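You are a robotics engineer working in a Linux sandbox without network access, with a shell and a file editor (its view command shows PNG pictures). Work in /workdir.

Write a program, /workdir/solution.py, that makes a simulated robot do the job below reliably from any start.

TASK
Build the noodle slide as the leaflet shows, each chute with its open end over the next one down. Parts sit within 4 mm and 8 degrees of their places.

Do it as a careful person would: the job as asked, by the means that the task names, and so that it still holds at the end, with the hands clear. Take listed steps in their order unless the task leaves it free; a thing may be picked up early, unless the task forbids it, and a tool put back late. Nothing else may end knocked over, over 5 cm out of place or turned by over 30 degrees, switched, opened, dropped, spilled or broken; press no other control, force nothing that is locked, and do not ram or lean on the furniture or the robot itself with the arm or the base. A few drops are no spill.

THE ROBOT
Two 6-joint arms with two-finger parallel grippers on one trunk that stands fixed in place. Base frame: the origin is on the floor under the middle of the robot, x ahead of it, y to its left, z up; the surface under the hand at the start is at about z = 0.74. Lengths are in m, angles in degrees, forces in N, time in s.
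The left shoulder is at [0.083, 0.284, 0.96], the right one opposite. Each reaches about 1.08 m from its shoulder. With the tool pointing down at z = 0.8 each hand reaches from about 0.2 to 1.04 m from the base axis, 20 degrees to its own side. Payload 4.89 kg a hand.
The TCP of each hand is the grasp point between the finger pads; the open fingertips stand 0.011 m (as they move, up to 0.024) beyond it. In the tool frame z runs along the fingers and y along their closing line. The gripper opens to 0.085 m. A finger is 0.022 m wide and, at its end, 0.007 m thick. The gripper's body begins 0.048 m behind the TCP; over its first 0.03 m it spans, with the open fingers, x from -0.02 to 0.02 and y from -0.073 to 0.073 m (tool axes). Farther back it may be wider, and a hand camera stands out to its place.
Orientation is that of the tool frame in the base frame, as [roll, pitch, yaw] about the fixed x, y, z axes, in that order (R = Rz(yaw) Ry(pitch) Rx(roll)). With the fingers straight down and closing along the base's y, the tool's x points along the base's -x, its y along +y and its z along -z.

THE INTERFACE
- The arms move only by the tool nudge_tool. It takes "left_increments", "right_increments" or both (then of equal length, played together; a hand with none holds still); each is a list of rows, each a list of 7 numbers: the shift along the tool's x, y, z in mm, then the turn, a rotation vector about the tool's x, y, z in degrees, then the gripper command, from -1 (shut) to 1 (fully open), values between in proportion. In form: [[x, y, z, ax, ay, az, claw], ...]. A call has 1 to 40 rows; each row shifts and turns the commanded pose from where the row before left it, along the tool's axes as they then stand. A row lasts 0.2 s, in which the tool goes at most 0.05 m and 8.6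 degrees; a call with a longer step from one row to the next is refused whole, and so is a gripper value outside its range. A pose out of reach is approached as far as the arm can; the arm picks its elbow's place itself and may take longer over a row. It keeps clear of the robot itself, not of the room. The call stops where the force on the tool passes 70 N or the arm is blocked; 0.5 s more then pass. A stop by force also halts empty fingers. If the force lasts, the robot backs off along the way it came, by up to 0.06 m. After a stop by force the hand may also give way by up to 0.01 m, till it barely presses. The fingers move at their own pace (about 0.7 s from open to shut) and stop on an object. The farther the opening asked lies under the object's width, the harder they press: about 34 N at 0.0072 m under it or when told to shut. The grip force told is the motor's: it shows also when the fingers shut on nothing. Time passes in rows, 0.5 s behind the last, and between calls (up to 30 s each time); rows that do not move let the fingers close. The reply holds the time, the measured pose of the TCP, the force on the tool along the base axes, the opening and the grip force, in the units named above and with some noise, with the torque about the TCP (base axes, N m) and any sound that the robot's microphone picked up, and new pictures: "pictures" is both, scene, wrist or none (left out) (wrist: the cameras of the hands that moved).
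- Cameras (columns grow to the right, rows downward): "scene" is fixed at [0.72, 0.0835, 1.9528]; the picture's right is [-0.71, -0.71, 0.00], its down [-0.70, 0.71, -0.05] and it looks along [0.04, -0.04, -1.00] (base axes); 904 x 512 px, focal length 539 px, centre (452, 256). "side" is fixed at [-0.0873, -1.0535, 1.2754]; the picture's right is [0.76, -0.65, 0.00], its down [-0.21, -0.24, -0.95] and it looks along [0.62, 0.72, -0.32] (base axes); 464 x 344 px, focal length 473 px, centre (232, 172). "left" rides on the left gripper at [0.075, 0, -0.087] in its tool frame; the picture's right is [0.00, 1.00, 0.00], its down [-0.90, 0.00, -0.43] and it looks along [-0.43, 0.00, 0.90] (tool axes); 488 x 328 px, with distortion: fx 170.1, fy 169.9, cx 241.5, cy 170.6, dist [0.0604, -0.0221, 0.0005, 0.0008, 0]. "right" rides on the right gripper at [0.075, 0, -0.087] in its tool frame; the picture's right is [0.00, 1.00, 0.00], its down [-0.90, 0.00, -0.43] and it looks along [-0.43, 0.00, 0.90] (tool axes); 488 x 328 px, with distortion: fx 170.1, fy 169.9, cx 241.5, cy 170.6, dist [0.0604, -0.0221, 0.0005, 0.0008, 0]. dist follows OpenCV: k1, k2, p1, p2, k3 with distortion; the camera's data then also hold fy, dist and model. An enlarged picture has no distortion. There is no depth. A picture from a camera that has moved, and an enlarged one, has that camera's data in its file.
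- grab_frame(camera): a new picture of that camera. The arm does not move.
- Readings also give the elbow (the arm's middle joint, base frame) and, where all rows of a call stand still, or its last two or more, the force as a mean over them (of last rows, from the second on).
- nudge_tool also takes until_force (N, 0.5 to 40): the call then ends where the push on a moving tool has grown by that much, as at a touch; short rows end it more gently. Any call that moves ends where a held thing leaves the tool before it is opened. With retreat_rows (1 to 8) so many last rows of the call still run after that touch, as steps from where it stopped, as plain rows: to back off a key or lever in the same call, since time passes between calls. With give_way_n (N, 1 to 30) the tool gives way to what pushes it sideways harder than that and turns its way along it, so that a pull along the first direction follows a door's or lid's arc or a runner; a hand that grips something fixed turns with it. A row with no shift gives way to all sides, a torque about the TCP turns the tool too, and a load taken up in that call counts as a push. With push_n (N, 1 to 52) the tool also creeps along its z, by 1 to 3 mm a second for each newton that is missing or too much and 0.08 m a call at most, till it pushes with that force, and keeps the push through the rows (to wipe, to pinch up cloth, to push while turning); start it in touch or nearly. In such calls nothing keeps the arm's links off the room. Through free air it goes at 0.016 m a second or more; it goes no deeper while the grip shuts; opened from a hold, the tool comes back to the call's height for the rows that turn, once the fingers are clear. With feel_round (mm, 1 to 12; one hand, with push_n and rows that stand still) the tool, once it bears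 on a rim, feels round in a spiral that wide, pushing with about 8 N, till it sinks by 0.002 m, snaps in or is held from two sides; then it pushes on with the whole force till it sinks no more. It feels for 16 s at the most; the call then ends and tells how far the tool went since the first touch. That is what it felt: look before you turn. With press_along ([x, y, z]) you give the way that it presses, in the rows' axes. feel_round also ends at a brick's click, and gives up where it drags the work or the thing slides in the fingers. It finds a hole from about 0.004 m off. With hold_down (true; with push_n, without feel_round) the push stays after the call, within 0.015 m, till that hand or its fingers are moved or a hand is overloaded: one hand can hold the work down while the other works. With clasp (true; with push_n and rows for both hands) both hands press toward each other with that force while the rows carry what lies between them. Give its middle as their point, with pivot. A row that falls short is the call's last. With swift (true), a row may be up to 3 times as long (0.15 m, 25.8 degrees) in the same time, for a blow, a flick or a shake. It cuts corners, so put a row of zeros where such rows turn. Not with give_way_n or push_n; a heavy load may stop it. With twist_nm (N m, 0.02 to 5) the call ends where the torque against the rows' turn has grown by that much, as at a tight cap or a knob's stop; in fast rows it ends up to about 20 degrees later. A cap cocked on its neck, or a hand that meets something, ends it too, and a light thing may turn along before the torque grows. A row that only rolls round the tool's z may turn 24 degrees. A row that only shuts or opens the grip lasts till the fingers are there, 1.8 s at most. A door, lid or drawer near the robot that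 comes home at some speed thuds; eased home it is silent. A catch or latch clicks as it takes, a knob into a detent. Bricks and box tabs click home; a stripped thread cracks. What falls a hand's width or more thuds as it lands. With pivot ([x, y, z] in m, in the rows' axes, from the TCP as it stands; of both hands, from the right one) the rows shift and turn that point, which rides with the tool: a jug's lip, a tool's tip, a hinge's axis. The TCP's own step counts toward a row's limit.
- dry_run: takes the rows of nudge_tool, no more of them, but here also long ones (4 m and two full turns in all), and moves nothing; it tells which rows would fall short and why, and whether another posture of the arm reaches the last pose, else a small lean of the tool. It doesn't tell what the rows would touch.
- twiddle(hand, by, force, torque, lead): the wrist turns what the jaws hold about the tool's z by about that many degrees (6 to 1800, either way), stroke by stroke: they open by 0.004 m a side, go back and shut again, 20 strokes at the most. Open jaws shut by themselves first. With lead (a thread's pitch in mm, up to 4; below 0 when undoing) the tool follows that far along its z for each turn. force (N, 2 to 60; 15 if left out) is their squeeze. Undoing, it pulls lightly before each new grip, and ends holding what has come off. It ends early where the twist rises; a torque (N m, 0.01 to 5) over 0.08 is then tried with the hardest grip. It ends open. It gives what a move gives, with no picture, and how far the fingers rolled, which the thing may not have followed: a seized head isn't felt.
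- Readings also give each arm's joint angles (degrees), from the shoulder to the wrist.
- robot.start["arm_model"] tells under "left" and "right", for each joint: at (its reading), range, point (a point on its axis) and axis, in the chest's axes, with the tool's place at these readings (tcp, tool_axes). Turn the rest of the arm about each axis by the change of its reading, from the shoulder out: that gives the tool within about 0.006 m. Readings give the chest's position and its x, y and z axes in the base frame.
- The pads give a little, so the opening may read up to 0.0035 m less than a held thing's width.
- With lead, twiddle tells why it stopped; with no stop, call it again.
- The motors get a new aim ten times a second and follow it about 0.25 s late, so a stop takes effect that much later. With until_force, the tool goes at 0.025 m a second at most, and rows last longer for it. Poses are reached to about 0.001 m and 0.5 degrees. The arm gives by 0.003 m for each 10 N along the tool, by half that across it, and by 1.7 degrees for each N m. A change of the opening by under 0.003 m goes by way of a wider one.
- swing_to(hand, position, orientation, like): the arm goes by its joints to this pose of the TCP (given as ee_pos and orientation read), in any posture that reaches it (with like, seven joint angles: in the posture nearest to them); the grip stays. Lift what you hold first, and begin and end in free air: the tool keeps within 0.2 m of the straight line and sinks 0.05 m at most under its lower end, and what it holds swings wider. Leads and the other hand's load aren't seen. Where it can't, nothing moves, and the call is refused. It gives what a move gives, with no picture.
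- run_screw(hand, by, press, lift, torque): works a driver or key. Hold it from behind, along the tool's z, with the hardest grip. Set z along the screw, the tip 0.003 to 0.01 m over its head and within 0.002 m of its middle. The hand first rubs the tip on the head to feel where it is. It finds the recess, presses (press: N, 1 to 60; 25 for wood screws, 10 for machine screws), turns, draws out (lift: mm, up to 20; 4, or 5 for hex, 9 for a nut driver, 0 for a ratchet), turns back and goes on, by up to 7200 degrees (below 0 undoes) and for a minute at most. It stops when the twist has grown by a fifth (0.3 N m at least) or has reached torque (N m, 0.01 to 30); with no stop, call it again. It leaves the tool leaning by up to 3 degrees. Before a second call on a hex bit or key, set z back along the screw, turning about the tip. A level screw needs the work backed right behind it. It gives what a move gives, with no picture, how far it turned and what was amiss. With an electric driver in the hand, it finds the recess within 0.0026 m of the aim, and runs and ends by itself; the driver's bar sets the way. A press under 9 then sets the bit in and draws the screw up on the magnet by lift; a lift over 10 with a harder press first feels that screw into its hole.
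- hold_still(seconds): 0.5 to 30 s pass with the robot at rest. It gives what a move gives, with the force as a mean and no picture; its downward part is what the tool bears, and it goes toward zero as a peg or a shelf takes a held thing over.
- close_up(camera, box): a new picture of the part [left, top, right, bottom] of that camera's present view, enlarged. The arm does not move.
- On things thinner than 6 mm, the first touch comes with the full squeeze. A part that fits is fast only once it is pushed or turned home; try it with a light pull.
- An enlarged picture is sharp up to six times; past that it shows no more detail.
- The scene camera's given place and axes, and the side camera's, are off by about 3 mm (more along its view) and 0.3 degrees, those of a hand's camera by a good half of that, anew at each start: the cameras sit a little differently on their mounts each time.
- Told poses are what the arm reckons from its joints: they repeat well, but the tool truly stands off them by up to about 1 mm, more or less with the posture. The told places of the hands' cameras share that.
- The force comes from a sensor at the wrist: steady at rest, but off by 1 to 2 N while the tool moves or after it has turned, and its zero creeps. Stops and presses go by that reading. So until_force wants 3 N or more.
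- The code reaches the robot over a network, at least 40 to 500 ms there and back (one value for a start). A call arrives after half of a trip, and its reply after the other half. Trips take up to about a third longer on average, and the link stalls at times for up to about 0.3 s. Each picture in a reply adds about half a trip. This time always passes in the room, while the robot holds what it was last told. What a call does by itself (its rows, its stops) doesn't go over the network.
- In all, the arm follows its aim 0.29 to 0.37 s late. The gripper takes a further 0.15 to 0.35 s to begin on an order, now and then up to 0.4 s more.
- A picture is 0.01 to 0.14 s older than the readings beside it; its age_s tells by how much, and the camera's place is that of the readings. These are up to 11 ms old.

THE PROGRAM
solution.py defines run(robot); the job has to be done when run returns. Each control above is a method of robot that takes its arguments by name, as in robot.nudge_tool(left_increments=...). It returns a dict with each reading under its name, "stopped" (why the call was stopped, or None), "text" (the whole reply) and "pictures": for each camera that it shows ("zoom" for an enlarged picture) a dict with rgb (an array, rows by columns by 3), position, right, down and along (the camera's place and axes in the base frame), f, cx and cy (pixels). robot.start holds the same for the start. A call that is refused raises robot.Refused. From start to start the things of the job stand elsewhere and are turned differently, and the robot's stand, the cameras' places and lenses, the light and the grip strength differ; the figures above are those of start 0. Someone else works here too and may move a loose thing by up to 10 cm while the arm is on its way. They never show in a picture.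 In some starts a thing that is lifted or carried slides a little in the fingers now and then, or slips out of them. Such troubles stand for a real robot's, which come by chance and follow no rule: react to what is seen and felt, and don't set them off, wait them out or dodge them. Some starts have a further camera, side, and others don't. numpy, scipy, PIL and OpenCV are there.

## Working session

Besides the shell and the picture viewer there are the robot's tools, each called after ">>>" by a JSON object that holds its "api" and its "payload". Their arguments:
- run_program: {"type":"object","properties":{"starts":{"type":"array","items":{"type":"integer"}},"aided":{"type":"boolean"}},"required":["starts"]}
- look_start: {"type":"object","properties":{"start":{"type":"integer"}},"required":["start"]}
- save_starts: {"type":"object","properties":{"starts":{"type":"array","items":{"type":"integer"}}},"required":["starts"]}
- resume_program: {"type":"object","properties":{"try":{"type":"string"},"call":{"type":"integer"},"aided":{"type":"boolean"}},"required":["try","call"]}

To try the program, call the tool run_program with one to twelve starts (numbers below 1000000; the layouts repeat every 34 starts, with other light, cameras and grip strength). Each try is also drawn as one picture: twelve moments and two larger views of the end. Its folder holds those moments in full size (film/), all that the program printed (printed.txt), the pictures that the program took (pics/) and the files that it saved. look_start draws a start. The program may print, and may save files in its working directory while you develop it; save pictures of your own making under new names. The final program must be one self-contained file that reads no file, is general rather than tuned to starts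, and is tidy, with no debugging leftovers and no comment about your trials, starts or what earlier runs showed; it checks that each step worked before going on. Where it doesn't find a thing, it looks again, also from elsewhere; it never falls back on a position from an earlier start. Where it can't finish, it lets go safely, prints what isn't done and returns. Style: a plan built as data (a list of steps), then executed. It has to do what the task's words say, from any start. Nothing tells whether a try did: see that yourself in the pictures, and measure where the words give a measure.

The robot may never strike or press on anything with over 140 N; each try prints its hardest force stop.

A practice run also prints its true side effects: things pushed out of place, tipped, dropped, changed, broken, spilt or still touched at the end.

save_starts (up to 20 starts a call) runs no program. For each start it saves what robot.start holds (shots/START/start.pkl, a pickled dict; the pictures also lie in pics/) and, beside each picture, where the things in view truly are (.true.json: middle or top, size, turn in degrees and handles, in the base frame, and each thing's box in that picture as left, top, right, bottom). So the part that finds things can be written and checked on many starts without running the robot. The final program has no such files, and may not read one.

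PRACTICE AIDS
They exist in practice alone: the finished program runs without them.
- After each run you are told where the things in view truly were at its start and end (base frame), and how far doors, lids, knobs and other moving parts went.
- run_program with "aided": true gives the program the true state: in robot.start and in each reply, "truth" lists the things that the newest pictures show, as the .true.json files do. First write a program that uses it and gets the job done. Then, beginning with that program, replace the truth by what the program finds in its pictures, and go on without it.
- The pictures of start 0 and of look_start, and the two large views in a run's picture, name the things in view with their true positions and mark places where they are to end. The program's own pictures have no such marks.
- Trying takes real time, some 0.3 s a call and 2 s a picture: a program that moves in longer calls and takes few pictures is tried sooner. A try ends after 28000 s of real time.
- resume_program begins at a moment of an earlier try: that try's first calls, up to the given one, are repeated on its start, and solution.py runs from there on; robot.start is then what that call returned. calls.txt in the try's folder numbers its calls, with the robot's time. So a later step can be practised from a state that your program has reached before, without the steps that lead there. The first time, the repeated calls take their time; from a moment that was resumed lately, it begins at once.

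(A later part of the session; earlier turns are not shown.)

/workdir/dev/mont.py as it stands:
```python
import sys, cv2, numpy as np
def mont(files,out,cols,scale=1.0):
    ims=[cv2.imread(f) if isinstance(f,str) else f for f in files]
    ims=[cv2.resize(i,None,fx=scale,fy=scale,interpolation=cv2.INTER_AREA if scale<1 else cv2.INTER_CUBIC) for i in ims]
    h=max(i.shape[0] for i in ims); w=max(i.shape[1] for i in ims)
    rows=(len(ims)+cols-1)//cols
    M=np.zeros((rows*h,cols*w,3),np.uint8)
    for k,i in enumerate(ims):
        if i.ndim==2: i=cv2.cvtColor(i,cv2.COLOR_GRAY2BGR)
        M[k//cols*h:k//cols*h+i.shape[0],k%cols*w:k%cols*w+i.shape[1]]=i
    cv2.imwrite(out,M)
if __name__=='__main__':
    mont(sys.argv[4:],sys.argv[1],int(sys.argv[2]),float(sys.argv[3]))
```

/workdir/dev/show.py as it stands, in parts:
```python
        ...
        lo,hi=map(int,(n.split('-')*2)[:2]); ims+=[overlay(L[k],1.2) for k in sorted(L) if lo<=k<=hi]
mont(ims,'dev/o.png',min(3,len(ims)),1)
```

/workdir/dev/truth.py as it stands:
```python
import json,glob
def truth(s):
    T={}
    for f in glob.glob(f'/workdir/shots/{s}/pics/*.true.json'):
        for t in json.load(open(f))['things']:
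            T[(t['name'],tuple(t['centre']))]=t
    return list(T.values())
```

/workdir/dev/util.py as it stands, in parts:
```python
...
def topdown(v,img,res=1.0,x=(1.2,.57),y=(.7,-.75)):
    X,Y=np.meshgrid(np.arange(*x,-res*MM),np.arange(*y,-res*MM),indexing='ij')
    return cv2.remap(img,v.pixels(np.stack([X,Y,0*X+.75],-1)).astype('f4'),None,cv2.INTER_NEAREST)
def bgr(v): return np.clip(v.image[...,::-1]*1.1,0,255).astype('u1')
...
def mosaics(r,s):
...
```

>>> {"api": "run_program", "payload": {"starts": [46,47,48,50,51,53,68,69,70,71], "aided": true}}

```text
start 46: the program ran to its end; ended at 1912 s after 950 calls; force stops 0; side effects: none; picture: runs/017_start46/film.png
truly, at the start (base frame, m): noodle slide base middle [0.858, -0.052, 0.765], turned -90.0 degrees; short post middle [0.883, 0.272, 0.768], turned 85.0 degrees; chute middle [0.695, -0.308, 0.765], turned -89.0 degrees; long post middle [0.889, 0.163, 0.786], turned 75.0 degrees; chute middle [0.818, -0.333, 0.765], turned -4.0 degrees; long post middle [0.716, 0.066, 0.782], turned -53.0 degrees; short post middle [0.757, 0.377, 0.768], turned 37.0 degrees; chute middle [0.945, -0.518, 0.761], turned -179.0 degrees; long post middle [0.767, 0.162, 0.786], turned -121.0 degrees; long post middle [0.755, 0.32, 0.786], turned 165.0 degrees; chute middle [0.932, -0.304, 0.765], turned -89.0 degrees; long post middle [1.065, 0.2, 0.782], turned 147.0 degrees; long post middle [0.642, 0.101, 0.782], turned -148.0 degrees; short post middle [0.72, 0.461, 0.764], turned -41.0 degrees; spout middle [0.679, -0.168, 0.759], turned 135.0 degrees; water wheel middle [0.905, -0.428, 0.769], turned -89.0 degrees
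truly, at the end (base frame, m): noodle slide base middle [0.858, -0.052, 0.765], turned -90.0 degrees; short post middle [0.94, 0.08, 0.922], turned -1.0 degrees; chute middle [0.826, -0.132, 0.811], turned 92.0 degrees; long post middle [0.939, -0.012, 0.796], turned 0.0 degrees; chute middle [0.937, -0.114, 0.883], turned -90.0 degrees; long post middle [0.889, -0.177, 0.796], turned -89.0 degrees; short post middle [0.826, -0.128, 0.778], turned 90.0 degrees; chute middle [0.894, -0.177, 0.847], turned -177.0 degrees; long post middle [0.939, 0.079, 0.796], turned 0.0 degrees; long post middle [0.939, 0.079, 0.868], turned -1.0 degrees; chute middle [0.913, -0.088, 0.771], turned -112.0 degrees; long post middle [0.939, -0.013, 0.868], turned -179.0 degrees; long post middle [0.938, -0.118, 0.796], turned 180.0 degrees; short post middle [0.938, -0.118, 0.85], turned 180.0 degrees; spout middle [0.678, -0.169, 0.759], turned 137.0 degrees; water wheel middle [0.824, -0.039, 0.782], turned -91.0 degrees
Setback: the short post is not in the fingers
Setback: the long post is not in the fingers
Setback: the short post is not in the fingers
Setback: no short post could be brought to the third peg
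Setback: no short post could be brought to the third peg
Setback: the chute is not in the fingers
Setback: the chute is not in the fingers
Setback: no grip is free on a chute
Setback: no grip is free on a chute
Setback: no grip is free on a chute
Setback: no grip is free on a chute
Setback: no grip is free on a chute
Setback: no grip is free on a chute
Setback: no grip is free on a chute
Not done: chute on the second peg, spout on the first peg
 950  1885 END cpu 233 built 14

start 47: the program ran to its end; ended at 941 s after 526 calls; force stops 0; side effects: none; picture: runs/017_start47/film.png
truly, at the start (base frame, m): noodle slide base middle [0.817, 0.045, 0.765], turned 180.0 degrees; short post middle [0.818, 0.362, 0.768], turned 126.0 degrees; chute middle [0.723, -0.435, 0.761], turned 24.0 degrees; long post middle [0.628, 0.134, 0.782], turned 132.0 degrees; chute middle [0.776, -0.216, 0.765], turned -90.0 degrees; long post middle [0.701, 0.592, 0.782], turned 10.0 degrees; short post middle [0.917, 0.201, 0.764], turned 68.0 degrees; chute middle [0.855, -0.216, 0.765], turned -90.0 degrees; long post middle [0.794, 0.196, 0.782], turned 98.0 degrees; long post middle [1.022, 0.329, 0.782], turned 50.0 degrees; chute middle [1.013, -0.328, 0.761], turned -100.0 degrees; long post middle [0.9, 0.586, 0.782], turned 108.0 degrees; long post middle [0.653, 0.198, 0.782], turned 142.0 degrees; short post middle [0.957, 0.453, 0.768], turned 33.0 degrees; spout middle [0.794, -0.332, 0.763], turned -96.0 degrees; water wheel middle [0.905, -0.34, 0.769], turned -90.0 degrees
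truly, at the end (base frame, m): noodle slide base middle [0.817, 0.045, 0.765], turned 180.0 degrees; short post middle [0.741, 0.077, 0.778], turned 89.0 degrees; chute middle [0.692, 0.009, 0.847], turned 89.0 degrees; long post middle [0.692, 0.013, 0.796], turned 90.0 degrees; chute middle [0.737, 0.077, 0.811], turned -1.0 degrees; long post middle [0.752, -0.035, 0.796], turned 0.0 degrees; short post middle [0.949, -0.036, 0.922], turned 0.0 degrees; chute middle [0.756, -0.034, 0.883], turned 179.0 degrees; long post middle [0.949, -0.036, 0.796], turned -179.0 degrees; long post middle [0.949, -0.036, 0.868], turned 1.0 degrees; chute middle [0.897, -0.184, 0.761], turned -179.0 degrees; long post middle [0.857, -0.035, 0.796], turned 90.0 degrees; long post middle [0.857, -0.035, 0.868], turned 90.0 degrees; short post middle [0.752, -0.034, 0.85], turned 0.0 degrees; spout middle [0.794, -0.332, 0.763], turned -96.0 degrees; water wheel middle [0.829, 0.077, 0.782], turned 0.0 degrees
Setback: the chute is not in the fingers
Setback: the chute is not in the fingers
Setback: the chute is not between the fingers
Setback: the chute is not in the fingers
Setback: no grip is free on a chute
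Setback: no grip is free on a chute
Setback: no grip is free on a chute
Setback: no grip is free on a chute
Setback: no grip is free on a chute
Setback: no grip is free on a chute
Not done: chute on the second peg, spout on the first peg
 526   914 END cpu 92 built 14

start 48: the program ran to its end; ended at 914 s after 520 calls; force stops 0; side effects: none; picture: runs/017_start48/film.png
truly, at the start (base frame, m): noodle slide base middle [0.853, 0.058, 0.765], turned -92.0 degrees; short post middle [1.034, 0.435, 0.764], turned 32.0 degrees; chute middle [0.692, -0.171, 0.765], turned -144.0 degrees; long post middle [0.914, 0.451, 0.786], turned 107.0 degrees; chute middle [0.786, -0.209, 0.765], turned -102.0 degrees; long post middle [0.817, 0.51, 0.782], turned -140.0 degrees; short post middle [0.653, 0.07, 0.764], turned 81.0 degrees; chute middle [0.781, -0.43, 0.761], turned 169.0 degrees; long post middle [0.676, -0.016, 0.782], turned 166.0 degrees; long post middle [0.756, 0.561, 0.782], turned 116.0 degrees; chute middle [0.941, -0.242, 0.765], turned -102.0 degrees; long post middle [0.75, 0.417, 0.786], turned 139.0 degrees; long post middle [0.639, 0.175, 0.782], turned 120.0 degrees; short post middle [0.627, 0.403, 0.764], turned -85.0 degrees; spout middle [1.037, -0.363, 0.759], turned -122.0 degrees; water wheel middle [0.886, -0.357, 0.769], turned -102.0 degrees
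truly, at the end (base frame, m): noodle slide base middle [0.853, 0.058, 0.765], turned -92.0 degrees; short post middle [0.932, -0.009, 0.85], turned -2.0 degrees; chute middle [0.82, -0.022, 0.811], turned 88.0 degrees; long post middle [0.935, 0.096, 0.796], turned 179.0 degrees; chute middle [0.825, -0.218, 0.761], turned -98.0 degrees; long post middle [0.938, 0.188, 0.868], turned 177.0 degrees; short post middle [0.819, -0.018, 0.778], turned 88.0 degrees; chute middle [0.932, -0.004, 0.883], turned -92.0 degrees; long post middle [0.937, 0.188, 0.796], turned 179.0 degrees; long post middle [0.935, 0.096, 0.868], turned -2.0 degrees; chute middle [0.886, -0.068, 0.847], turned 178.0 degrees; long post middle [0.882, -0.068, 0.796], turned 88.0 degrees; long post middle [0.932, -0.009, 0.796], turned 88.0 degrees; short post middle [0.938, 0.187, 0.922], turned 178.0 degrees; spout middle [1.037, -0.363, 0.759], turned -122.0 degrees; water wheel middle [0.821, 0.07, 0.782], turned -91.0 degrees
Setback: the chute is not in the fingers
Setback: the chute is not in the fingers
Setback: the chute is not in the fingers
Setback: no grip is free on a chute
Setback: no grip is free on a chute
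Setback: no grip is free on a chute
Setback: no grip is free on a chute
Setback: no grip is free on a chute
Setback: no grip is free on a chute
Not done: chute on the second peg, spout on the first peg
 520   894 END cpu 81 built 14

start 50: the program ran to its end; ended at 2268 s after 901 calls; force stops 0; side effects: slide long2 on the floor; picture: runs/017_start50/film.png
truly, at the start (base frame, m): noodle slide base middle [0.808, -0.106, 0.765], turned -2.0 degrees; short post middle [0.681, 0.086, 0.764], turned -144.0 degrees; chute middle [0.765, -0.307, 0.765], turned 73.0 degrees; long post middle [0.898, 0.104, 0.782], turned 100.0 degrees; chute middle [0.813, -0.532, 0.761], turned -75.0 degrees; long post middle [0.621, 0.312, 0.782], turned 109.0 degrees; short post middle [0.688, 0.468, 0.764], turned 156.0 degrees; chute middle [0.855, -0.316, 0.765], turned -90.0 degrees; long post middle [0.787, 0.429, 0.782], turned 11.0 degrees; long post middle [0.809, 0.271, 0.786], turned 179.0 degrees; chute middle [1.101, -0.411, 0.761], turned 97.0 degrees; long post middle [0.909, 0.043, 0.782], turned -119.0 degrees; long post middle [0.717, 0.324, 0.786], turned 155.0 degrees; short post middle [0.715, 0.169, 0.768], turned 178.0 degrees; spout middle [0.663, -0.54, 0.759], turned -140.0 degrees; water wheel middle [0.905, -0.44, 0.769], turned -90.0 degrees
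truly, at the end (base frame, m): noodle slide base middle [0.808, -0.106, 0.765], turned -2.0 degrees; short post middle [0.884, -0.141, 0.778], turned 178.0 degrees; chute middle [0.765, -0.307, 0.765], turned 73.0 degrees; long post middle [0.934, -0.078, 0.796], turned 89.0 degrees; chute middle [0.813, -0.532, 0.761], turned -75.0 degrees; long post middle [0.286, 0.373, 0.013], turned 91.0 degrees; short post middle [0.688, 0.468, 0.764], turned 156.0 degrees; chute middle [0.855, -0.316, 0.765], turned -90.0 degrees; long post middle [0.746, 0.056, 0.753], turned 134.0 degrees; long post middle [0.679, -0.022, 0.796], turned 178.0 degrees; chute middle [1.0, -0.503, 0.761], turned 45.0 degrees; long post middle [0.876, -0.028, 0.796], turned -91.0 degrees; long post middle [0.771, -0.025, 0.796], turned 89.0 degrees; short post middle [0.715, 0.169, 0.768], turned 178.0 degrees; spout middle [0.663, -0.54, 0.759], turned -140.0 degrees; water wheel middle [0.796, -0.138, 0.782], turned -2.0 degrees
Setback: the long post is not in the fingers
Setback: the long post is not in the fingers
Setback: no long post could be brought to the first peg
Setback: no grip is free on a long post
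Setback: no grip is free on a long post
Setback: no grip is free on a long post
Setback: no grip is free on a long post
Setback: no grip is free on a long post
Not done: long post on the first peg, long post on the second peg, short post on the first peg, short post on the third peg, chute on the fifth peg, chute on the fourth peg, chute on the third peg, chute on the second peg, spout on the first peg
 901  2268 END cpu 195 built 7

start 51: the program ran to its end; ended at 889 s after 436 calls; force stops 0; side effects: none; picture: runs/017_start51/film.png
truly, at the start (base frame, m): noodle slide base middle [0.833, -0.033, 0.765], turned -91.0 degrees; short post middle [0.624, 0.193, 0.764], turned 65.0 degrees; chute middle [0.697, -0.316, 0.765], turned -90.0 degrees; long post middle [0.852, 0.174, 0.786], turned 27.0 degrees; chute middle [0.776, -0.316, 0.765], turned -90.0 degrees; long post middle [0.676, 0.322, 0.786], turned -142.0 degrees; short post middle [0.721, 0.454, 0.764], turned -122.0 degrees; chute middle [0.792, -0.503, 0.761], turned 81.0 degrees; long post middle [0.818, 0.353, 0.786], turned -169.0 degrees; long post middle [0.677, -0.001, 0.782], turned -65.0 degrees; chute middle [1.079, -0.278, 0.761], turned 8.0 degrees; long post middle [0.731, 0.19, 0.786], turned 138.0 degrees; long post middle [0.668, 0.121, 0.782], turned -163.0 degrees; short post middle [0.741, 0.351, 0.768], turned -160.0 degrees; spout middle [0.667, -0.441, 0.763], turned 120.0 degrees; water wheel middle [0.905, -0.44, 0.769], turned -90.0 degrees
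truly, at the end (base frame, m): noodle slide base middle [0.833, -0.033, 0.765], turned -91.0 degrees; short post middle [0.683, 0.071, 0.753], turned 91.0 degrees; chute middle [0.697, -0.316, 0.765], turned -90.0 degrees; long post middle [0.914, 0.006, 0.796], turned 0.0 degrees; chute middle [0.776, -0.316, 0.765], turned -90.0 degrees; long post middle [0.864, -0.158, 0.796], turned -178.0 degrees; short post middle [0.801, -0.11, 0.778], turned 179.0 degrees; chute middle [0.792, -0.503, 0.761], turned 81.0 degrees; long post middle [0.986, 0.087, 0.753], turned -2.0 degrees; long post middle [0.912, -0.099, 0.796], turned -91.0 degrees; chute middle [1.079, -0.278, 0.761], turned 8.0 degrees; long post middle [0.807, 0.053, 0.793], turned 178.0 degrees; long post middle [0.915, 0.098, 0.796], turned -91.0 degrees; short post middle [0.741, 0.351, 0.768], turned -160.0 degrees; spout middle [0.667, -0.441, 0.763], turned 120.0 degrees; water wheel middle [0.803, -0.02, 0.782], turned -91.0 degrees
Setback: the long post is not in the fingers
Setback: the short post is not in the fingers
Setback: the long post is not in the fingers
Setback: a long post is not where it was
Setback: a long post is not where it was
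Setback: a long post is not where it was
Setback: a long post is not where it was
Setback: a long post is not where it was
Setback: a long post is not where it was
Not done: long post on the first peg, long post on the second peg, short post on the first peg, short post on the third peg, chute on the fifth peg, chute on the fourth peg, chute on the third peg, chute on the second peg, spout on the first peg
 436   889 END cpu 101 built 7

start 53: the program ran to its end; ended at 1448 s after 702 calls; force stops 0; side effects: none; picture: runs/017_start53/film.png
truly, at the start (base frame, m): noodle slide base middle [0.8, 0.106, 0.765], turned 179.0 degrees; short post middle [0.789, 0.556, 0.764], turned 11.0 degrees; chute middle [0.763, -0.067, 0.761], turned 23.0 degrees; long post middle [1.108, 0.315, 0.782], turned 159.0 degrees; chute middle [0.776, -0.216, 0.765], turned -90.0 degrees; long post middle [0.807, 0.459, 0.786], turned -141.0 degrees; short post middle [0.625, 0.439, 0.764], turned -2.0 degrees; chute middle [0.855, -0.216, 0.765], turned -90.0 degrees; long post middle [0.93, 0.293, 0.786], turned -43.0 degrees; long post middle [0.627, 0.368, 0.782], turned 73.0 degrees; chute middle [0.956, -0.186, 0.765], turned 105.0 degrees; long post middle [0.81, 0.404, 0.786], turned -29.0 degrees; long post middle [0.87, 0.294, 0.786], turned -22.0 degrees; short post middle [0.738, 0.286, 0.768], turned 81.0 degrees; spout middle [0.71, -0.49, 0.759], turned 180.0 degrees; water wheel middle [0.905, -0.34, 0.769], turned -90.0 degrees
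truly, at the end (base frame, m): noodle slide base middle [0.8, 0.106, 0.765], turned 179.0 degrees; short post middle [0.931, 0.025, 0.922], turned -91.0 degrees; chute middle [0.719, 0.14, 0.811], turned -1.0 degrees; long post middle [0.839, 0.026, 0.868], turned 180.0 degrees; chute middle [0.674, 0.072, 0.847], turned 90.0 degrees; long post middle [0.931, 0.025, 0.796], turned -91.0 degrees; short post middle [0.751, -0.076, 0.757], turned 12.0 degrees; chute middle [0.763, -0.107, 0.763], turned -168.0 degrees; long post middle [0.931, 0.025, 0.868], turned -91.0 degrees; long post middle [0.674, 0.076, 0.796], turned 90.0 degrees; chute middle [0.91, -0.082, 0.762], turned 177.0 degrees; long post middle [0.692, -0.084, 0.753], turned 151.0 degrees; long post middle [0.839, 0.026, 0.796], turned -1.0 degrees; short post middle [0.723, 0.139, 0.778], turned 89.0 degrees; spout middle [0.71, -0.49, 0.759], turned 180.0 degrees; water wheel middle [0.812, 0.139, 0.782], turned 1.0 degrees
Setback: the chute is not in the fingers
Setback: there is no clear way for the left arm
Setback: there is no clear way for the left arm
Setback: the chute is not in the fingers
Setback: a long post is not where it was
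Setback: a long post is not where it was
Setback: no long post could be brought to the third peg
Not done: long post on the third peg, short post on the third peg, chute on the third peg, chute on the second peg, spout on the first peg
 702  1448 END cpu 169 built 11

start 68: the program ran to its end; ended at 3135 s after 1314 calls; force stops 0; side effects: none; picture: runs/017_start68/film.png
truly, at the start (base frame, m): noodle slide base middle [0.879, -0.062, 0.765], turned -89.0 degrees; short post middle [0.687, 0.016, 0.764], turned -65.0 degrees; chute middle [0.677, -0.461, 0.765], turned 167.0 degrees; long post middle [0.737, 0.246, 0.786], turned -176.0 degrees; chute middle [0.776, -0.316, 0.765], turned -90.0 degrees; long post middle [0.8, 0.475, 0.782], turned -157.0 degrees; short post middle [0.985, 0.468, 0.764], turned -38.0 degrees; chute middle [0.855, -0.316, 0.765], turned -90.0 degrees; long post middle [0.714, 0.176, 0.786], turned -77.0 degrees; long post middle [1.026, 0.231, 0.782], turned 83.0 degrees; chute middle [0.934, -0.316, 0.765], turned -90.0 degrees; long post middle [0.882, 0.189, 0.786], turned -74.0 degrees; long post middle [0.673, 0.105, 0.782], turned 154.0 degrees; short post middle [0.748, 0.362, 0.768], turned 77.0 degrees; spout middle [0.67, -0.05, 0.759], turned 94.0 degrees; water wheel middle [0.905, -0.44, 0.769], turned -90.0 degrees
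truly, at the end (base frame, m): noodle slide base middle [0.879, -0.062, 0.765], turned -89.0 degrees; short post middle [0.848, -0.139, 0.778], turned -88.0 degrees; chute middle [0.848, -0.143, 0.811], turned 92.0 degrees; long post middle [0.912, -0.187, 0.796], turned -179.0 degrees; chute middle [0.859, -0.023, 0.804], turned 123.0 degrees; long post middle [0.957, 0.071, 0.868], turned -179.0 degrees; short post middle [0.958, 0.071, 0.922], turned -89.0 degrees; chute middle [0.916, -0.187, 0.847], turned -179.0 degrees; long post middle [0.957, 0.071, 0.796], turned 1.0 degrees; long post middle [0.959, -0.021, 0.796], turned 92.0 degrees; chute middle [0.96, -0.122, 0.883], turned -89.0 degrees; long post middle [0.959, -0.021, 0.868], turned -89.0 degrees; long post middle [0.96, -0.126, 0.796], turned 91.0 degrees; short post middle [0.96, -0.127, 0.85], turned 1.0 degrees; spout middle [0.67, -0.05, 0.759], turned 94.0 degrees; water wheel middle [0.845, -0.051, 0.782], turned -89.0 degrees
Setback: the water wheel is not in the fingers
Setback: the short post is not in the fingers
Setback: the fingers met something near the short post
Setback: no short post could be brought to the third peg
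Setback: no short post could be brought to the third peg
Setback: the chute is not in the fingers
Setback: the chute is not in the fingers
Setback: no chute could be brought to the second peg
Setback: no chute could be brought to the second peg
Setback: no chute could be brought to the second peg
Setback: no chute could be brought to the second peg
Setback: a chute is not where it was
Setback: no grip is free on a chute
Not done: chute on the second peg, spout on the first peg
1314  3135 END cpu 398 built 14

start 69: the program ran to its end; ended at 752 s after 399 calls; force stops 0; side effects: none; picture: runs/017_start69/film.png
truly, at the start (base frame, m): noodle slide base middle [0.872, -0.082, 0.765], turned 95.0 degrees; short post middle [0.79, 0.222, 0.768], turned -95.0 degrees; chute middle [0.63, -0.526, 0.761], turned -91.0 degrees; long post middle [0.682, -0.117, 0.782], turned 155.0 degrees; chute middle [0.711, -0.394, 0.765], turned 168.0 degrees; long post middle [0.746, 0.224, 0.786], turned 19.0 degrees; short post middle [0.944, 0.322, 0.768], turned -121.0 degrees; chute middle [0.855, -0.366, 0.765], turned -90.0 degrees; long post middle [0.636, 0.211, 0.782], turned -167.0 degrees; long post middle [0.668, -0.055, 0.782], turned -133.0 degrees; chute middle [0.934, -0.366, 0.765], turned -90.0 degrees; long post middle [0.859, 0.128, 0.786], turned 166.0 degrees; long post middle [0.698, 0.464, 0.782], turned -50.0 degrees; short post middle [0.607, 0.039, 0.764], turned -80.0 degrees; spout middle [0.932, -0.616, 0.759], turned -139.0 degrees; water wheel middle [0.905, -0.49, 0.769], turned -90.0 degrees
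truly, at the end (base frame, m): noodle slide base middle [0.872, -0.082, 0.765], turned 95.0 degrees; short post middle [0.918, -0.019, 0.767], turned -55.0 degrees; chute middle [0.63, -0.526, 0.761], turned -91.0 degrees; long post middle [0.804, -0.22, 0.796], turned -175.0 degrees; chute middle [0.711, -0.394, 0.765], turned 168.0 degrees; long post middle [0.804, -0.22, 0.868], turned 4.0 degrees; short post middle [0.897, -0.002, 0.778], turned -86.0 degrees; chute middle [0.855, -0.366, 0.765], turned -90.0 degrees; long post middle [0.787, -0.024, 0.796], turned -175.0 degrees; long post middle [0.796, -0.129, 0.796], turned -175.0 degrees; chute middle [0.934, -0.366, 0.765], turned -90.0 degrees; long post middle [0.796, -0.128, 0.868], turned 95.0 degrees; long post middle [0.829, 0.04, 0.796], turned -85.0 degrees; short post middle [0.804, -0.22, 0.922], turned -85.0 degrees; spout middle [0.932, -0.616, 0.759], turned -139.0 degrees; water wheel middle [0.905, -0.09, 0.782], turned -85.0 degrees
Setback: the long post is not in the fingers
Setback: the short post is not in the fingers
Setback: no grip is free on a short post
Setback: no grip is free on a short post
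Setback: no grip is free on a short post
Setback: no grip is free on a short post
Setback: no grip is free on a short post
Setback: no grip is free on a short post
Not done: short post on the third peg, chute on the fifth peg, chute on the fourth peg, chute on the third peg, chute on the second peg, spout on the first peg
 399   714 END cpu 95 built 10

start 70: the program ran to its end; ended at 1244 s after 584 calls; force stops 0; side effects: none; picture: runs/017_start70/film.png
truly, at the start (base frame, m): noodle slide base middle [0.855, 0.052, 0.765], turned -85.0 degrees; short post middle [0.61, 0.38, 0.764], turned -172.0 degrees; chute middle [0.697, -0.216, 0.765], turned -90.0 degrees; long post middle [0.687, 0.055, 0.782], turned 89.0 degrees; chute middle [0.776, -0.216, 0.765], turned -90.0 degrees; long post middle [0.696, 0.138, 0.782], turned 7.0 degrees; short post middle [1.057, 0.366, 0.764], turned -13.0 degrees; chute middle [0.855, -0.216, 0.765], turned -90.0 degrees; long post middle [0.732, 0.287, 0.786], turned 14.0 degrees; long post middle [0.895, 0.272, 0.786], turned -12.0 degrees; chute middle [1.003, -0.312, 0.761], turned -55.0 degrees; long post middle [0.755, 0.336, 0.786], turned -118.0 degrees; long post middle [0.705, 0.525, 0.782], turned -82.0 degrees; short post middle [0.856, 0.528, 0.764], turned -34.0 degrees; spout middle [0.862, -0.471, 0.759], turned -157.0 degrees; water wheel middle [0.905, -0.34, 0.769], turned -90.0 degrees
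truly, at the end (base frame, m): noodle slide base middle [0.855, 0.052, 0.765], turned -85.0 degrees; short post middle [0.83, -0.027, 0.778], turned 95.0 degrees; chute middle [0.697, -0.216, 0.765], turned -90.0 degrees; long post middle [0.925, 0.191, 0.796], turned 94.0 degrees; chute middle [0.776, -0.216, 0.765], turned -90.0 degrees; long post middle [0.898, -0.07, 0.796], turned 5.0 degrees; short post middle [1.057, 0.366, 0.764], turned -13.0 degrees; chute middle [0.855, -0.216, 0.765], turned -90.0 degrees; long post middle [0.681, 0.06, 0.753], turned 120.0 degrees; long post middle [0.932, 0.099, 0.796], turned -84.0 degrees; chute middle [1.003, -0.312, 0.761], turned -55.0 degrees; long post middle [0.94, -0.006, 0.796], turned -175.0 degrees; long post middle [0.924, 0.191, 0.868], turned -175.0 degrees; short post middle [0.856, 0.528, 0.764], turned -34.0 degrees; spout middle [0.862, -0.471, 0.759], turned -157.0 degrees; water wheel middle [0.824, 0.062, 0.782], turned -85.0 degrees
Setback: the cup is not between the fingers
Setback: the long post is not in the fingers
Setback: the long post is not in the fingers
Setback: no long post could be brought to the second peg
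Setback: no grip is free on a long post
Setback: no grip is free on a long post
Setback: no grip is free on a long post
Setback: no grip is free on a long post
Setback: no grip is free on a long post
Setback: no grip is free on a long post
Not done: long post on the second peg, short post on the first peg, short post on the third peg, chute on the fifth peg, chute on the fourth peg, chute on the third peg, chute on the second peg, spout on the first peg
 584  1201 END cpu 181 built 8

start 71: the program ran to its end; ended at 944 s after 457 calls; force stops 0; side effects: none; picture: runs/017_start71/film.png
truly, at the start (base frame, m): noodle slide base middle [0.836, 0.068, 0.765], turned -91.0 degrees; short post middle [0.869, 0.267, 0.768], turned 177.0 degrees; chute middle [0.67, -0.078, 0.762], turned -102.0 degrees; long post middle [0.639, 0.41, 0.782], turned 49.0 degrees; chute middle [0.776, -0.216, 0.765], turned -90.0 degrees; long post middle [0.849, 0.592, 0.782], turned 70.0 degrees; short post middle [0.7, 0.328, 0.768], turned -90.0 degrees; chute middle [0.831, -0.239, 0.765], turned -90.0 degrees; long post middle [0.993, 0.192, 0.782], turned 134.0 degrees; long post middle [0.94, 0.316, 0.786], turned -29.0 degrees; chute middle [1.073, -0.254, 0.761], turned -93.0 degrees; long post middle [0.834, 0.343, 0.786], turned 149.0 degrees; long post middle [0.654, 0.032, 0.782], turned 159.0 degrees; short post middle [1.041, 0.326, 0.764], turned 83.0 degrees; spout middle [0.697, -0.444, 0.759], turned -155.0 degrees; water wheel middle [0.905, -0.34, 0.769], turned -90.0 degrees
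truly, at the end (base frame, m): noodle slide base middle [0.836, 0.068, 0.765], turned -91.0 degrees; short post middle [0.869, 0.267, 0.768], turned -170.0 degrees; chute middle [0.669, -0.078, 0.762], turned -103.0 degrees; long post middle [0.982, 0.056, 0.753], turned 0.0 degrees; chute middle [0.776, -0.216, 0.765], turned -90.0 degrees; long post middle [0.917, 0.199, 0.868], turned -1.0 degrees; short post middle [0.803, -0.009, 0.778], turned -90.0 degrees; chute middle [0.831, -0.239, 0.765], turned -90.0 degrees; long post middle [0.867, -0.057, 0.796], turned 89.0 degrees; long post middle [0.916, 0.108, 0.796], turned -1.0 degrees; chute middle [1.006, -0.425, 0.761], turned -15.0 degrees; long post middle [0.915, 0.003, 0.796], turned -180.0 degrees; long post middle [0.917, 0.2, 0.796], turned 180.0 degrees; short post middle [1.041, 0.326, 0.764], turned 83.0 degrees; spout middle [0.697, -0.444, 0.759], turned -155.0 degrees; water wheel middle [0.803, 0.08, 0.782], turned -91.0 degrees
Setback: the short post is not in the fingers
Setback: the long post is not in the fingers
Setback: the long post is not in the fingers
Setback: no grip is free on a long post
Setback: no grip is free on a long post
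Setback: no grip is free on a long post
Setback: no grip is free on a long post
Setback: no grip is free on a long post
Setback: no grip is free on a long post
Not done: long post on the second peg, short post on the first peg, short post on the third peg, chute on the fifth peg, chute on the fourth peg, chute on the third peg, chute on the second peg, spout on the first peg
 457   904 END cpu 121 built 8
```

```bash
cd /workdir; cat > dev/brief.sh <<'E'
#!/bin/bash
# brief log from the first DROP on
sed -n '/DROP/,$p' runs/$1_start$2/log.txt | grep -v "  seat\|  lower short -\?[01]\.\|  took\|^.\{11\}audit" | sed -e 's/base ([^)]*) leaflet ([^)]*) //' -e 's/\(BUILT[^[]*\).*/\1/' -e 's/ loose \[[^]]*\]//' | cut -c1-${3:-190}
E
chmod +x dev/brief.sh; dev/brief.sh 017 70 | sed -n 1,75p
```

```text
 194   350 DROP long post (912.6 -69.5 836.9 y4.6 t0.2)
 195   352 SETBACK the long post is not in the fingers [] (697.1 138.3 739.2 y6.3 t0.2)
 209   378 survey 3s missing [] built 5 odd [('long post', '(879.9 -24.6 754.9 y6.1 t0.1)', 'ERR [0.9 0.4 0.9] y0.1 t0.1/0')]
 209   378   choose 0.1s ('right', 'long post', '(879.9 -24.6 754.9 y6.1 t0.1)', 'w26 c0.0 slant 15', False)
 211   384   inspect 1 [0.74, 0.75] (880.7 -24.9 753.8 y7.3 t0.2) ERR [ 1.7  0.2 -0.2] y1.3 t0.2/0
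 211   384   choose 0.0s ('right', 'long post', '(880.7 -24.9 753.8 y7.3 t0.2)', 'w26 c0.0 slant 15', False)
 223   400   hold [0.77, 0.78] False w25.5 [0.0 0.1 0.3 | 0.0 -0.1 0.5] ERR [ 0.8  0.7 -0.3] y0.2 t0.0/0
 233   416 BUILT 3 long post fourth peg 
 233   416   choose 0.1s ('left', 'short post', '(611.7 379.9 742.2 y6.2 t0.1)', 'w26 c0.0 slant 0', False)
 236   427   inspect 1 [0.72, 0.72] (609.0 380.7 742.1 y7.7 t0.2) ERR [-0.9  0.8  2.1] y-0.3 t0.2/0
 236   427   choose 0.0s ('left', 'short post', '(609.0 380.7 742.1 y7.7 t0.2)', 'w26 c0.0 slant 0', False)
 248   448   hold [0.75, 0.75] False w25.9 [-0.4 0.4 0.5 | 0.2 -0.0 0.1] ERR [-0.5  0.3  0.8] y-0.2 t0.3/1
 257   463 BUILT 3 short post fifth peg 
 257   463   choose 0.1s ('left', 'long post', '(734.3 287.2 741.9 y13.7 t0.1)', 'w26 c0.0 slant 15', False)
 259   468   inspect 1 [0.76, 0.77] (732.2 286.6 743.2 y13.5 t0.2) ERR [ 0.1 -0.5 -0.8] y-0.5 t0.2/0
 259   468   choose 0.0s ('left', 'long post', '(732.2 286.6 743.2 y13.5 t0.2)', 'w26 c0.0 slant 15', False)
 268   485    text: ['heard: thud']
 268   485 DROP long post (831.1 258.7 868.9 y47.8 t4.8)
 269   486 SETBACK the long post is not in the fingers [] (732.2 286.6 743.2 y13.5 t0.2)
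 283   510 survey 3s missing [] built 7 odd [('long post', '(860.2 348.1 756.7 y-101.1 t91.4)', 'ERR [ 2.   0.1 -1.3] y-1.1 t91.4/90')]
 283   510   choose 0.1s ('left', 'long post', '(706.8 524.4 741.8 y7.0 t0.0)', 'w26 c0.0 slant 15', False)
 285   518   inspect 1 [0.65, 0.65] (704.6 525.9 739.5 y8.3 t0.1) ERR [-0.5  0.9 -0.5] y0.3 t0.1/0
 285   518   choose 0.0s ('left', 'long post', '(704.6 525.9 739.5 y8.3 t0.1)', 'w26 c0.0 slant 15', False)
 297   537   hold [0.69, 0.7] False w25.5 [-0.1 0.4 0.4 | -0.2 -0.1 0.1] ERR [-0.1  0.6 -0.9] y0.3 t0.5/0
 306   552 BUILT 4 long post first peg 
 306   552   choose 1.6s ('left', 'long post', '(860.2 348.1 756.7 y-101.1 t91.4)', 'w26 c2.0 slant 4', '(727.0 95.0 753.7 y-90.0 t90.0)')
 312   568   inspect 3 [0.73, 0.76, 0.74, 0.74, 0.74] (858.0 349.1 756.5 y-100.2 t90.1) ERR [-0.4  0.5 -0.5] y-0.2 t90.1/90
 312   568   choose 1.4s ('left', 'long post', '(858.0 349.1 756.5 y-100.2 t90.1)', 'w26 c6.0 slant 1', '(727.0 95.0 753.7 y-90.0 t90.0)')
 322   592   hold [0.73, 0.73] False w25.9 [0.1 0.3 0.4 | 0.2 -0.3 -0.2] ERR [ 0.3  0.3 -0.2] y6.9 t90.4/90
 329   605   set down (727.0 95.0 753.7 y-90.0 t90.0)
 329   605   choose 1.9s ('right', 'long post', '(727.0 95.0 753.7 y-90.0 t90.0)', 'w26 c1.0 slant 0', '(721.4 94.0 753.7 y-120.0 t90.0)')
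 336   637   inspect 3 [0.2, 0.6, 0.73, 0.73, 0.74] (727.7 101.0 752.9 y-90.3 t90.4) ERR [ 0.7  0.  -0.4] y-0.3 t90.4/90
 336   637   choose 1.6s ('right', 'long post', '(727.7 101.0 752.9 y-90.3 t90.4)', 'w26 c6.0 slant 14', '(721.4 94.0 753.7 y-120.0 t90.0)')
 346   661   hold [0.63, 0.64] False w25.9 [0.5 -0.0 -0.4 | 0.1 -0.1 0.3] ERR [ 1.3 -0.1 -0.7] y-42.0 t89.8/89
 353   673   set down (721.4 94.0 753.7 y-120.0 t90.0)
 353   673   choose 2.3s ('right', 'long post', '(721.4 94.0 753.7 y-120.0 t90.0)', 'w26 c1.0 slant 0', '(721.4 94.0 753.7 y-120.0 t90.0)')
 359   698   inspect 3 [0.76, 0.75, 0.75, 0.74, 0.74] (722.2 96.0 752.6 y-119.7 t89.9) ERR [ 0.8 -0.1 -0.3] y0.3 t89.9/90
 359   698   choose 1.7s ('right', 'long post', '(722.2 96.0 752.6 y-119.7 t89.9)', 'w26 c6.0 slant 1', '(721.4 94.0 753.7 y-120.0 t90.0)')
 369   721   hold [0.71, 0.72] False w25.5 [0.6 -0.0 0.6 | -0.1 -0.4 0.4] ERR [ 1.   0.7 -0.9] y34.4 t90.2/90
 376   733   set down (721.4 94.0 753.7 y-120.0 t90.0)
 376   733   choose 2.0s ('right', 'long post', '(721.4 94.0 753.7 y-120.0 t90.0)', 'w26 c1.0 slant 0', '(721.4 94.0 753.7 y-120.0 t90.0)')
 382   757   inspect 3 [0.75, 0.76, 0.75, 0.75, 0.75] (722.1 96.2 753.3 y-120.1 t90.3) ERR [0.8 0.2 0. ] y-0.1 t90.3/90
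 382   757   choose 1.5s ('right', 'long post', '(722.1 96.2 753.3 y-120.1 t90.3)', 'w26 c6.0 slant 1', '(721.4 94.0 753.7 y-120.0 t90.0)')
 392   779   hold [0.72, 0.72] False w25.5 [0.6 0.1 0.4 | 0.2 -0.5 0.6] ERR [ 1.6 -0.2 -0.7] y-3.8 t90.7/90
 399   792   set down (721.4 94.0 753.7 y-120.0 t90.0)
 399   792   choose 2.1s ('right', 'long post', '(721.4 94.0 753.7 y-120.0 t90.0)', 'w26 c1.0 slant 0', '(721.4 94.0 753.7 y-120.0 t90.0)')
 405   816   inspect 3 [0.37, 0.58, 0.7, 0.73, 0.73] (724.1 99.0 753.2 y-120.7 t90.4) ERR [ 0.9  0.3 -0.1] y-0.7 t90.4/90
 405   816   choose 3.6s None
 405   816   choose 1.8s ('left', 'long post', '(724.1 99.0 753.2 y-120.7 t90.4)', 'w26 c6.0 slant 20', '(721.4 94.0 753.7 y-120.0 t90.0)')
 412   847   inspect 3 [0.69, 0.57, 0.72, 0.71, 0.72] (723.3 99.8 753.1 y-120.4 t90.4) ERR [-0.   0.9 -0.3] y-0.4 t90.4/90
 412   847   choose 1.5s ('left', 'long post', '(723.3 99.8 753.1 y-120.4 t90.4)', 'w26 c6.0 slant 14', '(727.0 95.0 753.7 y-90.0 t90.0)')
 422   869   hold [0.67, 0.69] False w25.9 [-0.3 0.1 -0.2 | -0.3 -0.6 0.2] ERR [ 0.3  0.4 -0.7] y11.5 t90.0/90
 429   881   set down (727.0 95.0 753.7 y-90.0 t90.0)
 429   881   choose 2.2s ('right', 'long post', '(727.0 95.0 753.7 y-90.0 t90.0)', 'w26 c1.0 slant 0', '(721.4 94.0 753.7 y-120.0 t90.0)')
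 436   914   inspect 3 [0.76, 0.77, 0.72, 0.72, 0.72] (727.5 96.3 753.1 y-89.5 t90.3) ERR [ 1.5 -0.1 -0.1] y-0.5 t90.3/90
 436   914   choose 1.6s ('right', 'long post', '(727.5 96.3 753.1 y-89.5 t90.3)', 'w26 c6.0 slant 1', '(727.0 95.0 753.7 y-90.0 t90.0)')
 446   936   hold [0.77, 0.66] 0.77 w25.5 [0.9 -0.2 0.0 | 0.0 -0.6 0.4] ERR [1.  0.5 0.3] y-0.4 t90.5/90
 453   950   set down (727.0 95.0 753.7 y-90.0 t90.0)
 453   950   choose 2.3s ('right', 'long post', '(727.0 95.0 753.7 y-90.0 t90.0)', 'w26 c1.0 slant 0', '(721.4 94.0 753.7 y-120.0 t90.0)')
 459   975   inspect 3 [0.75, 0.74, 0.72, 0.72, 0.71] (726.7 99.5 752.8 y-90.0 t90.0) ERR [ 0.7  0.5 -0.2] y0.0 t90.0/90
 459   975   choose 1.9s ('right', 'long post', '(726.7 99.5 752.8 y-90.0 t90.0)', 'w26 c6.0 slant 1', '(727.0 95.0 753.7 y-90.0 t90.0)')
 469   998   hold [0.72, 0.69] False w25.9 [0.3 -0.2 0.1 | 0.4 -0.3 0.9] ERR [ 1.6 -0.1  0.2] y6.0 t90.2/90
 476  1010   set down (727.0 95.0 753.7 y-90.0 t90.0)
 476  1010 SETBACK no long post could be brought to the second peg [] (726.2 93.8 785.3 y-91.9 t92.4)
 489  1034 survey 3s missing [] built 8 odd [('long post', '(726.9 101.8 757.6 y-90.8 t92.5)', 'ERR [2.  0.2 2.7] y-0.8 t92.5/90')]
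 489  1034   choose 2.1s ('right', 'long post', '(726.9 101.8 757.6 y-90.8 t92.5)', 'w26 c1.0 slant 5', '(721.4 34.0 753.7 y-120.0 t90.0)')
 496  1070   inspect 3 [0.71, 0.6, 0.72, 0.72, 0.72] (726.5 101.9 752.8 y-90.5 t90.2) ERR [ 1.5  0.1 -0.3] y-0.5 t90.2/90
 496  1070   choose 1.8s ('right', 'long post', '(726.5 101.9 752.8 y-90.5 t90.2)', 'w26 c6.0 slant 13', '(726.0 31.4 753.7 y-30.0 t90.0)')
 506  1096   hold [0.71, 0.72] False w25.9 [-0.1 0.1 0.6 | -0.1 -0.0 -0.3] ERR [ 1.5  0.8 -0.4] y-42.6 t90.0/90
 513  1108   set down (726.0 31.4 753.7 y-30.0 t90.0)
 513  1108   choose 2.0s ('left', 'long post', '(726.0 31.4 753.7 y-30.0 t90.0)', 'w26 c1.0 slant 0', '(721.4 76.0 753.7 y-60.0 t90.0)')
 520  1133   inspect 3 [0.73, 0.71, 0.71, 0.71, 0.71] (723.5 31.7 753.5 y-29.3 t90.3) ERR [-0.   0.1  0.3] y-0.3 t90.3/90
 520  1133   choose 1.7s ('left', 'long post', '(723.5 31.7 753.5 y-29.3 t90.3)', 'w26 c6.0 slant 2', '(721.4 76.0 753.7 y-60.0 t90.0)')
 530  1153   hold [0.75, 0.67] 0.75 w25.5 [0.5 0.2 0.6 | 0.4 -0.4 0.9] ERR [ 0.1  0.3 -0.4] y3.3 t90.3/90
 537  1167   set down (721.4 76.0 753.7 y-60.0 t90.0)
```

```bash
cd /workdir && for s in 47 48; do echo == $s; dev/brief.sh 017 $s | grep "DROP\|survey\|inspect\|SETB\|set down" | cut -c1-200 | head -22; done; python3 - <<'E'
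import sys,glob,cv2; sys.path.insert(0,'dev')
from util import *
ims=[]
for s,p in ((46,(.913,-.088)),(47,(.897,-.184)),(48,(.825,-.218)),(51,(.88,.06)),(53,(.76,-.05)),(68,(.859,-.023)),(69,(.918,-.019)),(71,(.95,.056))):
    v=list(mosaics(17,s))[-1]; im=topdown(v,bgr(v),0.75,(p[0]+.17,p[0]-.17),(p[1]+.17,p[1]-.17)); cv2.putText(im,str(s),(4,20),0,.7,(255,255,255),2); ims.append(im)
mont(ims,'dev/o.png',4)
E
```

```text
== 47
 315   564 DROP chute (729.9 -435.7 889.4 y24.1 t0.2)
 316   566 SETBACK the chute is not in the fingers [] (727.0 -434.7 740.0 y24.1 t0.1)
 330   588 survey 3s missing [] built 11 odd []
 333   601   inspect 1 [0.76, 0.76] (776.9 -220.9 744.6 y-90.2 t0.0) ERR [ 0.9 -0.6 -0.1] y-0.2 t0.0/0
 356   644   inspect 1 [0.78, 0.78] (855.6 -221.1 744.4 y-90.2 t0.0) ERR [ 0.6 -0.8 -0.3] y-0.2 t0.0/0
 365   662 DROP chute (820.6 -163.4 915.2 y-127.7 t0.3)
 366   664 SETBACK the chute is not in the fingers [] (855.6 -221.1 744.4 y-90.2 t0.0)
 380   689 survey 3s missing [] built 12 odd []
 383   701   inspect 1 [0.85, 0.85] (732.5 -436.6 739.9 y24.1 t0.0) ERR [ 0.6 -1.4 -0.7] y0.1 t0.0/0
 386   706 SETBACK the chute is not between the fingers [] (732.5 -436.6 739.9 y24.1 t0.1)
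 402   731 survey 3s missing [] built 12 odd [('chute', '(800.3 -431.8 745.4 y25.6 t16.7)', 'ERR [-1.1  0.1  1.7] y-0.4 t16.7/16')]
 409   755   inspect 3 [0.79, 0.79, 0.7, 0.7, 0.7] (801.6 -433.0 744.2 y25.3 t16.0) ERR [ 0.4 -1.1  0.5] y-0.7 t16.0/16
 432   798   inspect 1 [0.84, 0.83] (840.1 -190.7 744.7 y-111.6 t1.6) ERR [ 1.2 -1.4 -0. ] y-0.6 t1.6/0
 455   838   inspect 1 [0.68, 0.69] (1013.3 -333.9 740.5 y-100.0 t0.1) ERR [ 1.1 -1.6 -0.2] y-0.0 t0.1/0
 464   857 DROP chute (856.3 -83.9 928.9 y179.3 t0.2)
 465   860 SETBACK the chute is not in the fingers [] (1013.3 -333.9 740.5 y-100.0 t0.1)
 479   885 survey 3s missing [] built 14 odd [('chute', '(891.1 -185.8 779.0 y-178.5 t175.7)', 'ERR [-0.1 -2.3 -1.9] y0.5 t175.7/177')]
 485   905   inspect 3 [0.69, 0.7, 0.67, 0.67, 0.67] (892.0 -185.9 781.5 y-178.9 t176.5) ERR [ 0.6 -1.6  0.5] y0.1 t176.5/177
 485   905 SETBACK no grip is free on a chute [] (892.0 -185.9 781.5 y-178.9 t176.5)
 494   914 survey 2s missing [] built 14 odd [('chute', '(892.0 -185.9 781.5 y-178.9 t176.5)', 'ERR [ 0.6 -1.6  0.5] y0.1 t176.5/177')]
 494   914 SETBACK no grip is free on a chute [] (829.6 76.0 782.0 y179.9 t0.1)
 502   914 survey 2s missing [] built 14 odd [('chute', '(892.0 -185.9 781.5 y-178.9 t176.5)', 'ERR [ 0.6 -1.6  0.5] y0.1 t176.5/177')]
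== 48
 322   584 DROP chute (752.2 -78.1 801.3 y136.9 t0.2)
 323   586 SETBACK the chute is not in the fingers [] (688.3 -172.3 744.6 y-144.2 t0.0)
 338   611 survey 3s missing [] built 11 odd []
 340   615   inspect 1 [0.66, 0.65] (725.4 -92.9 739.5 y164.4 t0.1) ERR [-0.4  1.  -1.2] y-0.6 t0.1/0
 363   653   inspect 1 [0.77, 0.76] (939.6 -245.0 744.0 y-102.1 t0.1) ERR [-0.5  1.2 -0.7] y-0.1 t0.1/0
 386   692   inspect 1 [0.71, 0.71] (776.8 -428.6 740.6 y169.1 t0.0) ERR [ 0.   0.6 -0.1] y0.1 t0.0/0
 395   712 DROP chute (911.5 -105.2 892.1 y-122.0 t3.3)
 396   714 SETBACK the chute is not in the fingers [] (776.8 -428.6 740.6 y169.1 t0.0)
 411   739 survey 4s missing [] built 13 odd [('chute', '(903.6 -170.5 746.5 y-141.0 t19.6)', 'ERR [ 0.1  0.3 -1.8] y-0.0 t19.6/20')]
 417   757   inspect 3 [0.87, 0.87, 0.81, 0.81, 0.81] (902.8 -169.8 748.8 y-141.2 t19.8) ERR [-0.7  1.1  0.5] y-0.2 t19.8/20
 442   813   inspect 1 [0.36, 0.56] (786.8 -204.2 738.9 y80.6 t0.0) ERR [ 0.1 -5.5 -6.7] y-176.4 t0.0/16
 451   832 DROP chute (786.6 -184.2 884.2 y92.3 t3.6)
 452   834 SETBACK the chute is not in the fingers [] (786.8 -204.2 738.9 y80.6 t0.0)
 467   860 survey 3s missing [] built 14 odd [('chute', '(804.0 -218.2 756.9 y-99.9 t78.0)', 'ERR [-0.6  1.1 -0.4] y-1.9 t78.0/77')]
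 474   886   inspect 3 [0.84, 0.84, 0.75, 0.77, 0.75] (804.7 -219.0 756.1 y-97.8 t76.6) ERR [-0.1  0.6 -0.2] y0.2 t76.6/77
 474   886 SETBACK no grip is free on a chute [] (805.1 -219.0 755.6 y-97.9 t75.9)
 484   894 survey 2s missing [] built 14 odd [('chute', '(804.7 -219.0 756.1 y-97.8 t76.6)', 'ERR [-0.1  0.6 -0.2] y0.2 t76.6/77')]
 484   894 SETBACK no grip is free on a chute [] (821.1 71.4 782.2 y-91.7 t0.0)
 493   894 survey 3s missing [] built 14 odd [('chute', '(804.7 -219.0 756.1 y-97.8 t76.6)', 'ERR [-0.1  0.6 -0.2] y0.2 t76.6/77')]
 493   894 SETBACK no grip is free on a chute [] (821.1 71.4 782.2 y-91.7 t0.0)
 502   894 survey 2s missing [] built 14 odd [('chute', '(804.7 -219.0 756.1 y-97.8 t76.6)', 'ERR [-0.1  0.6 -0.2] y0.2 t76.6/77')]
 502   894 SETBACK no grip is free on a chute [] (821.1 71.4 782.2 y-91.7 t0.0)
```

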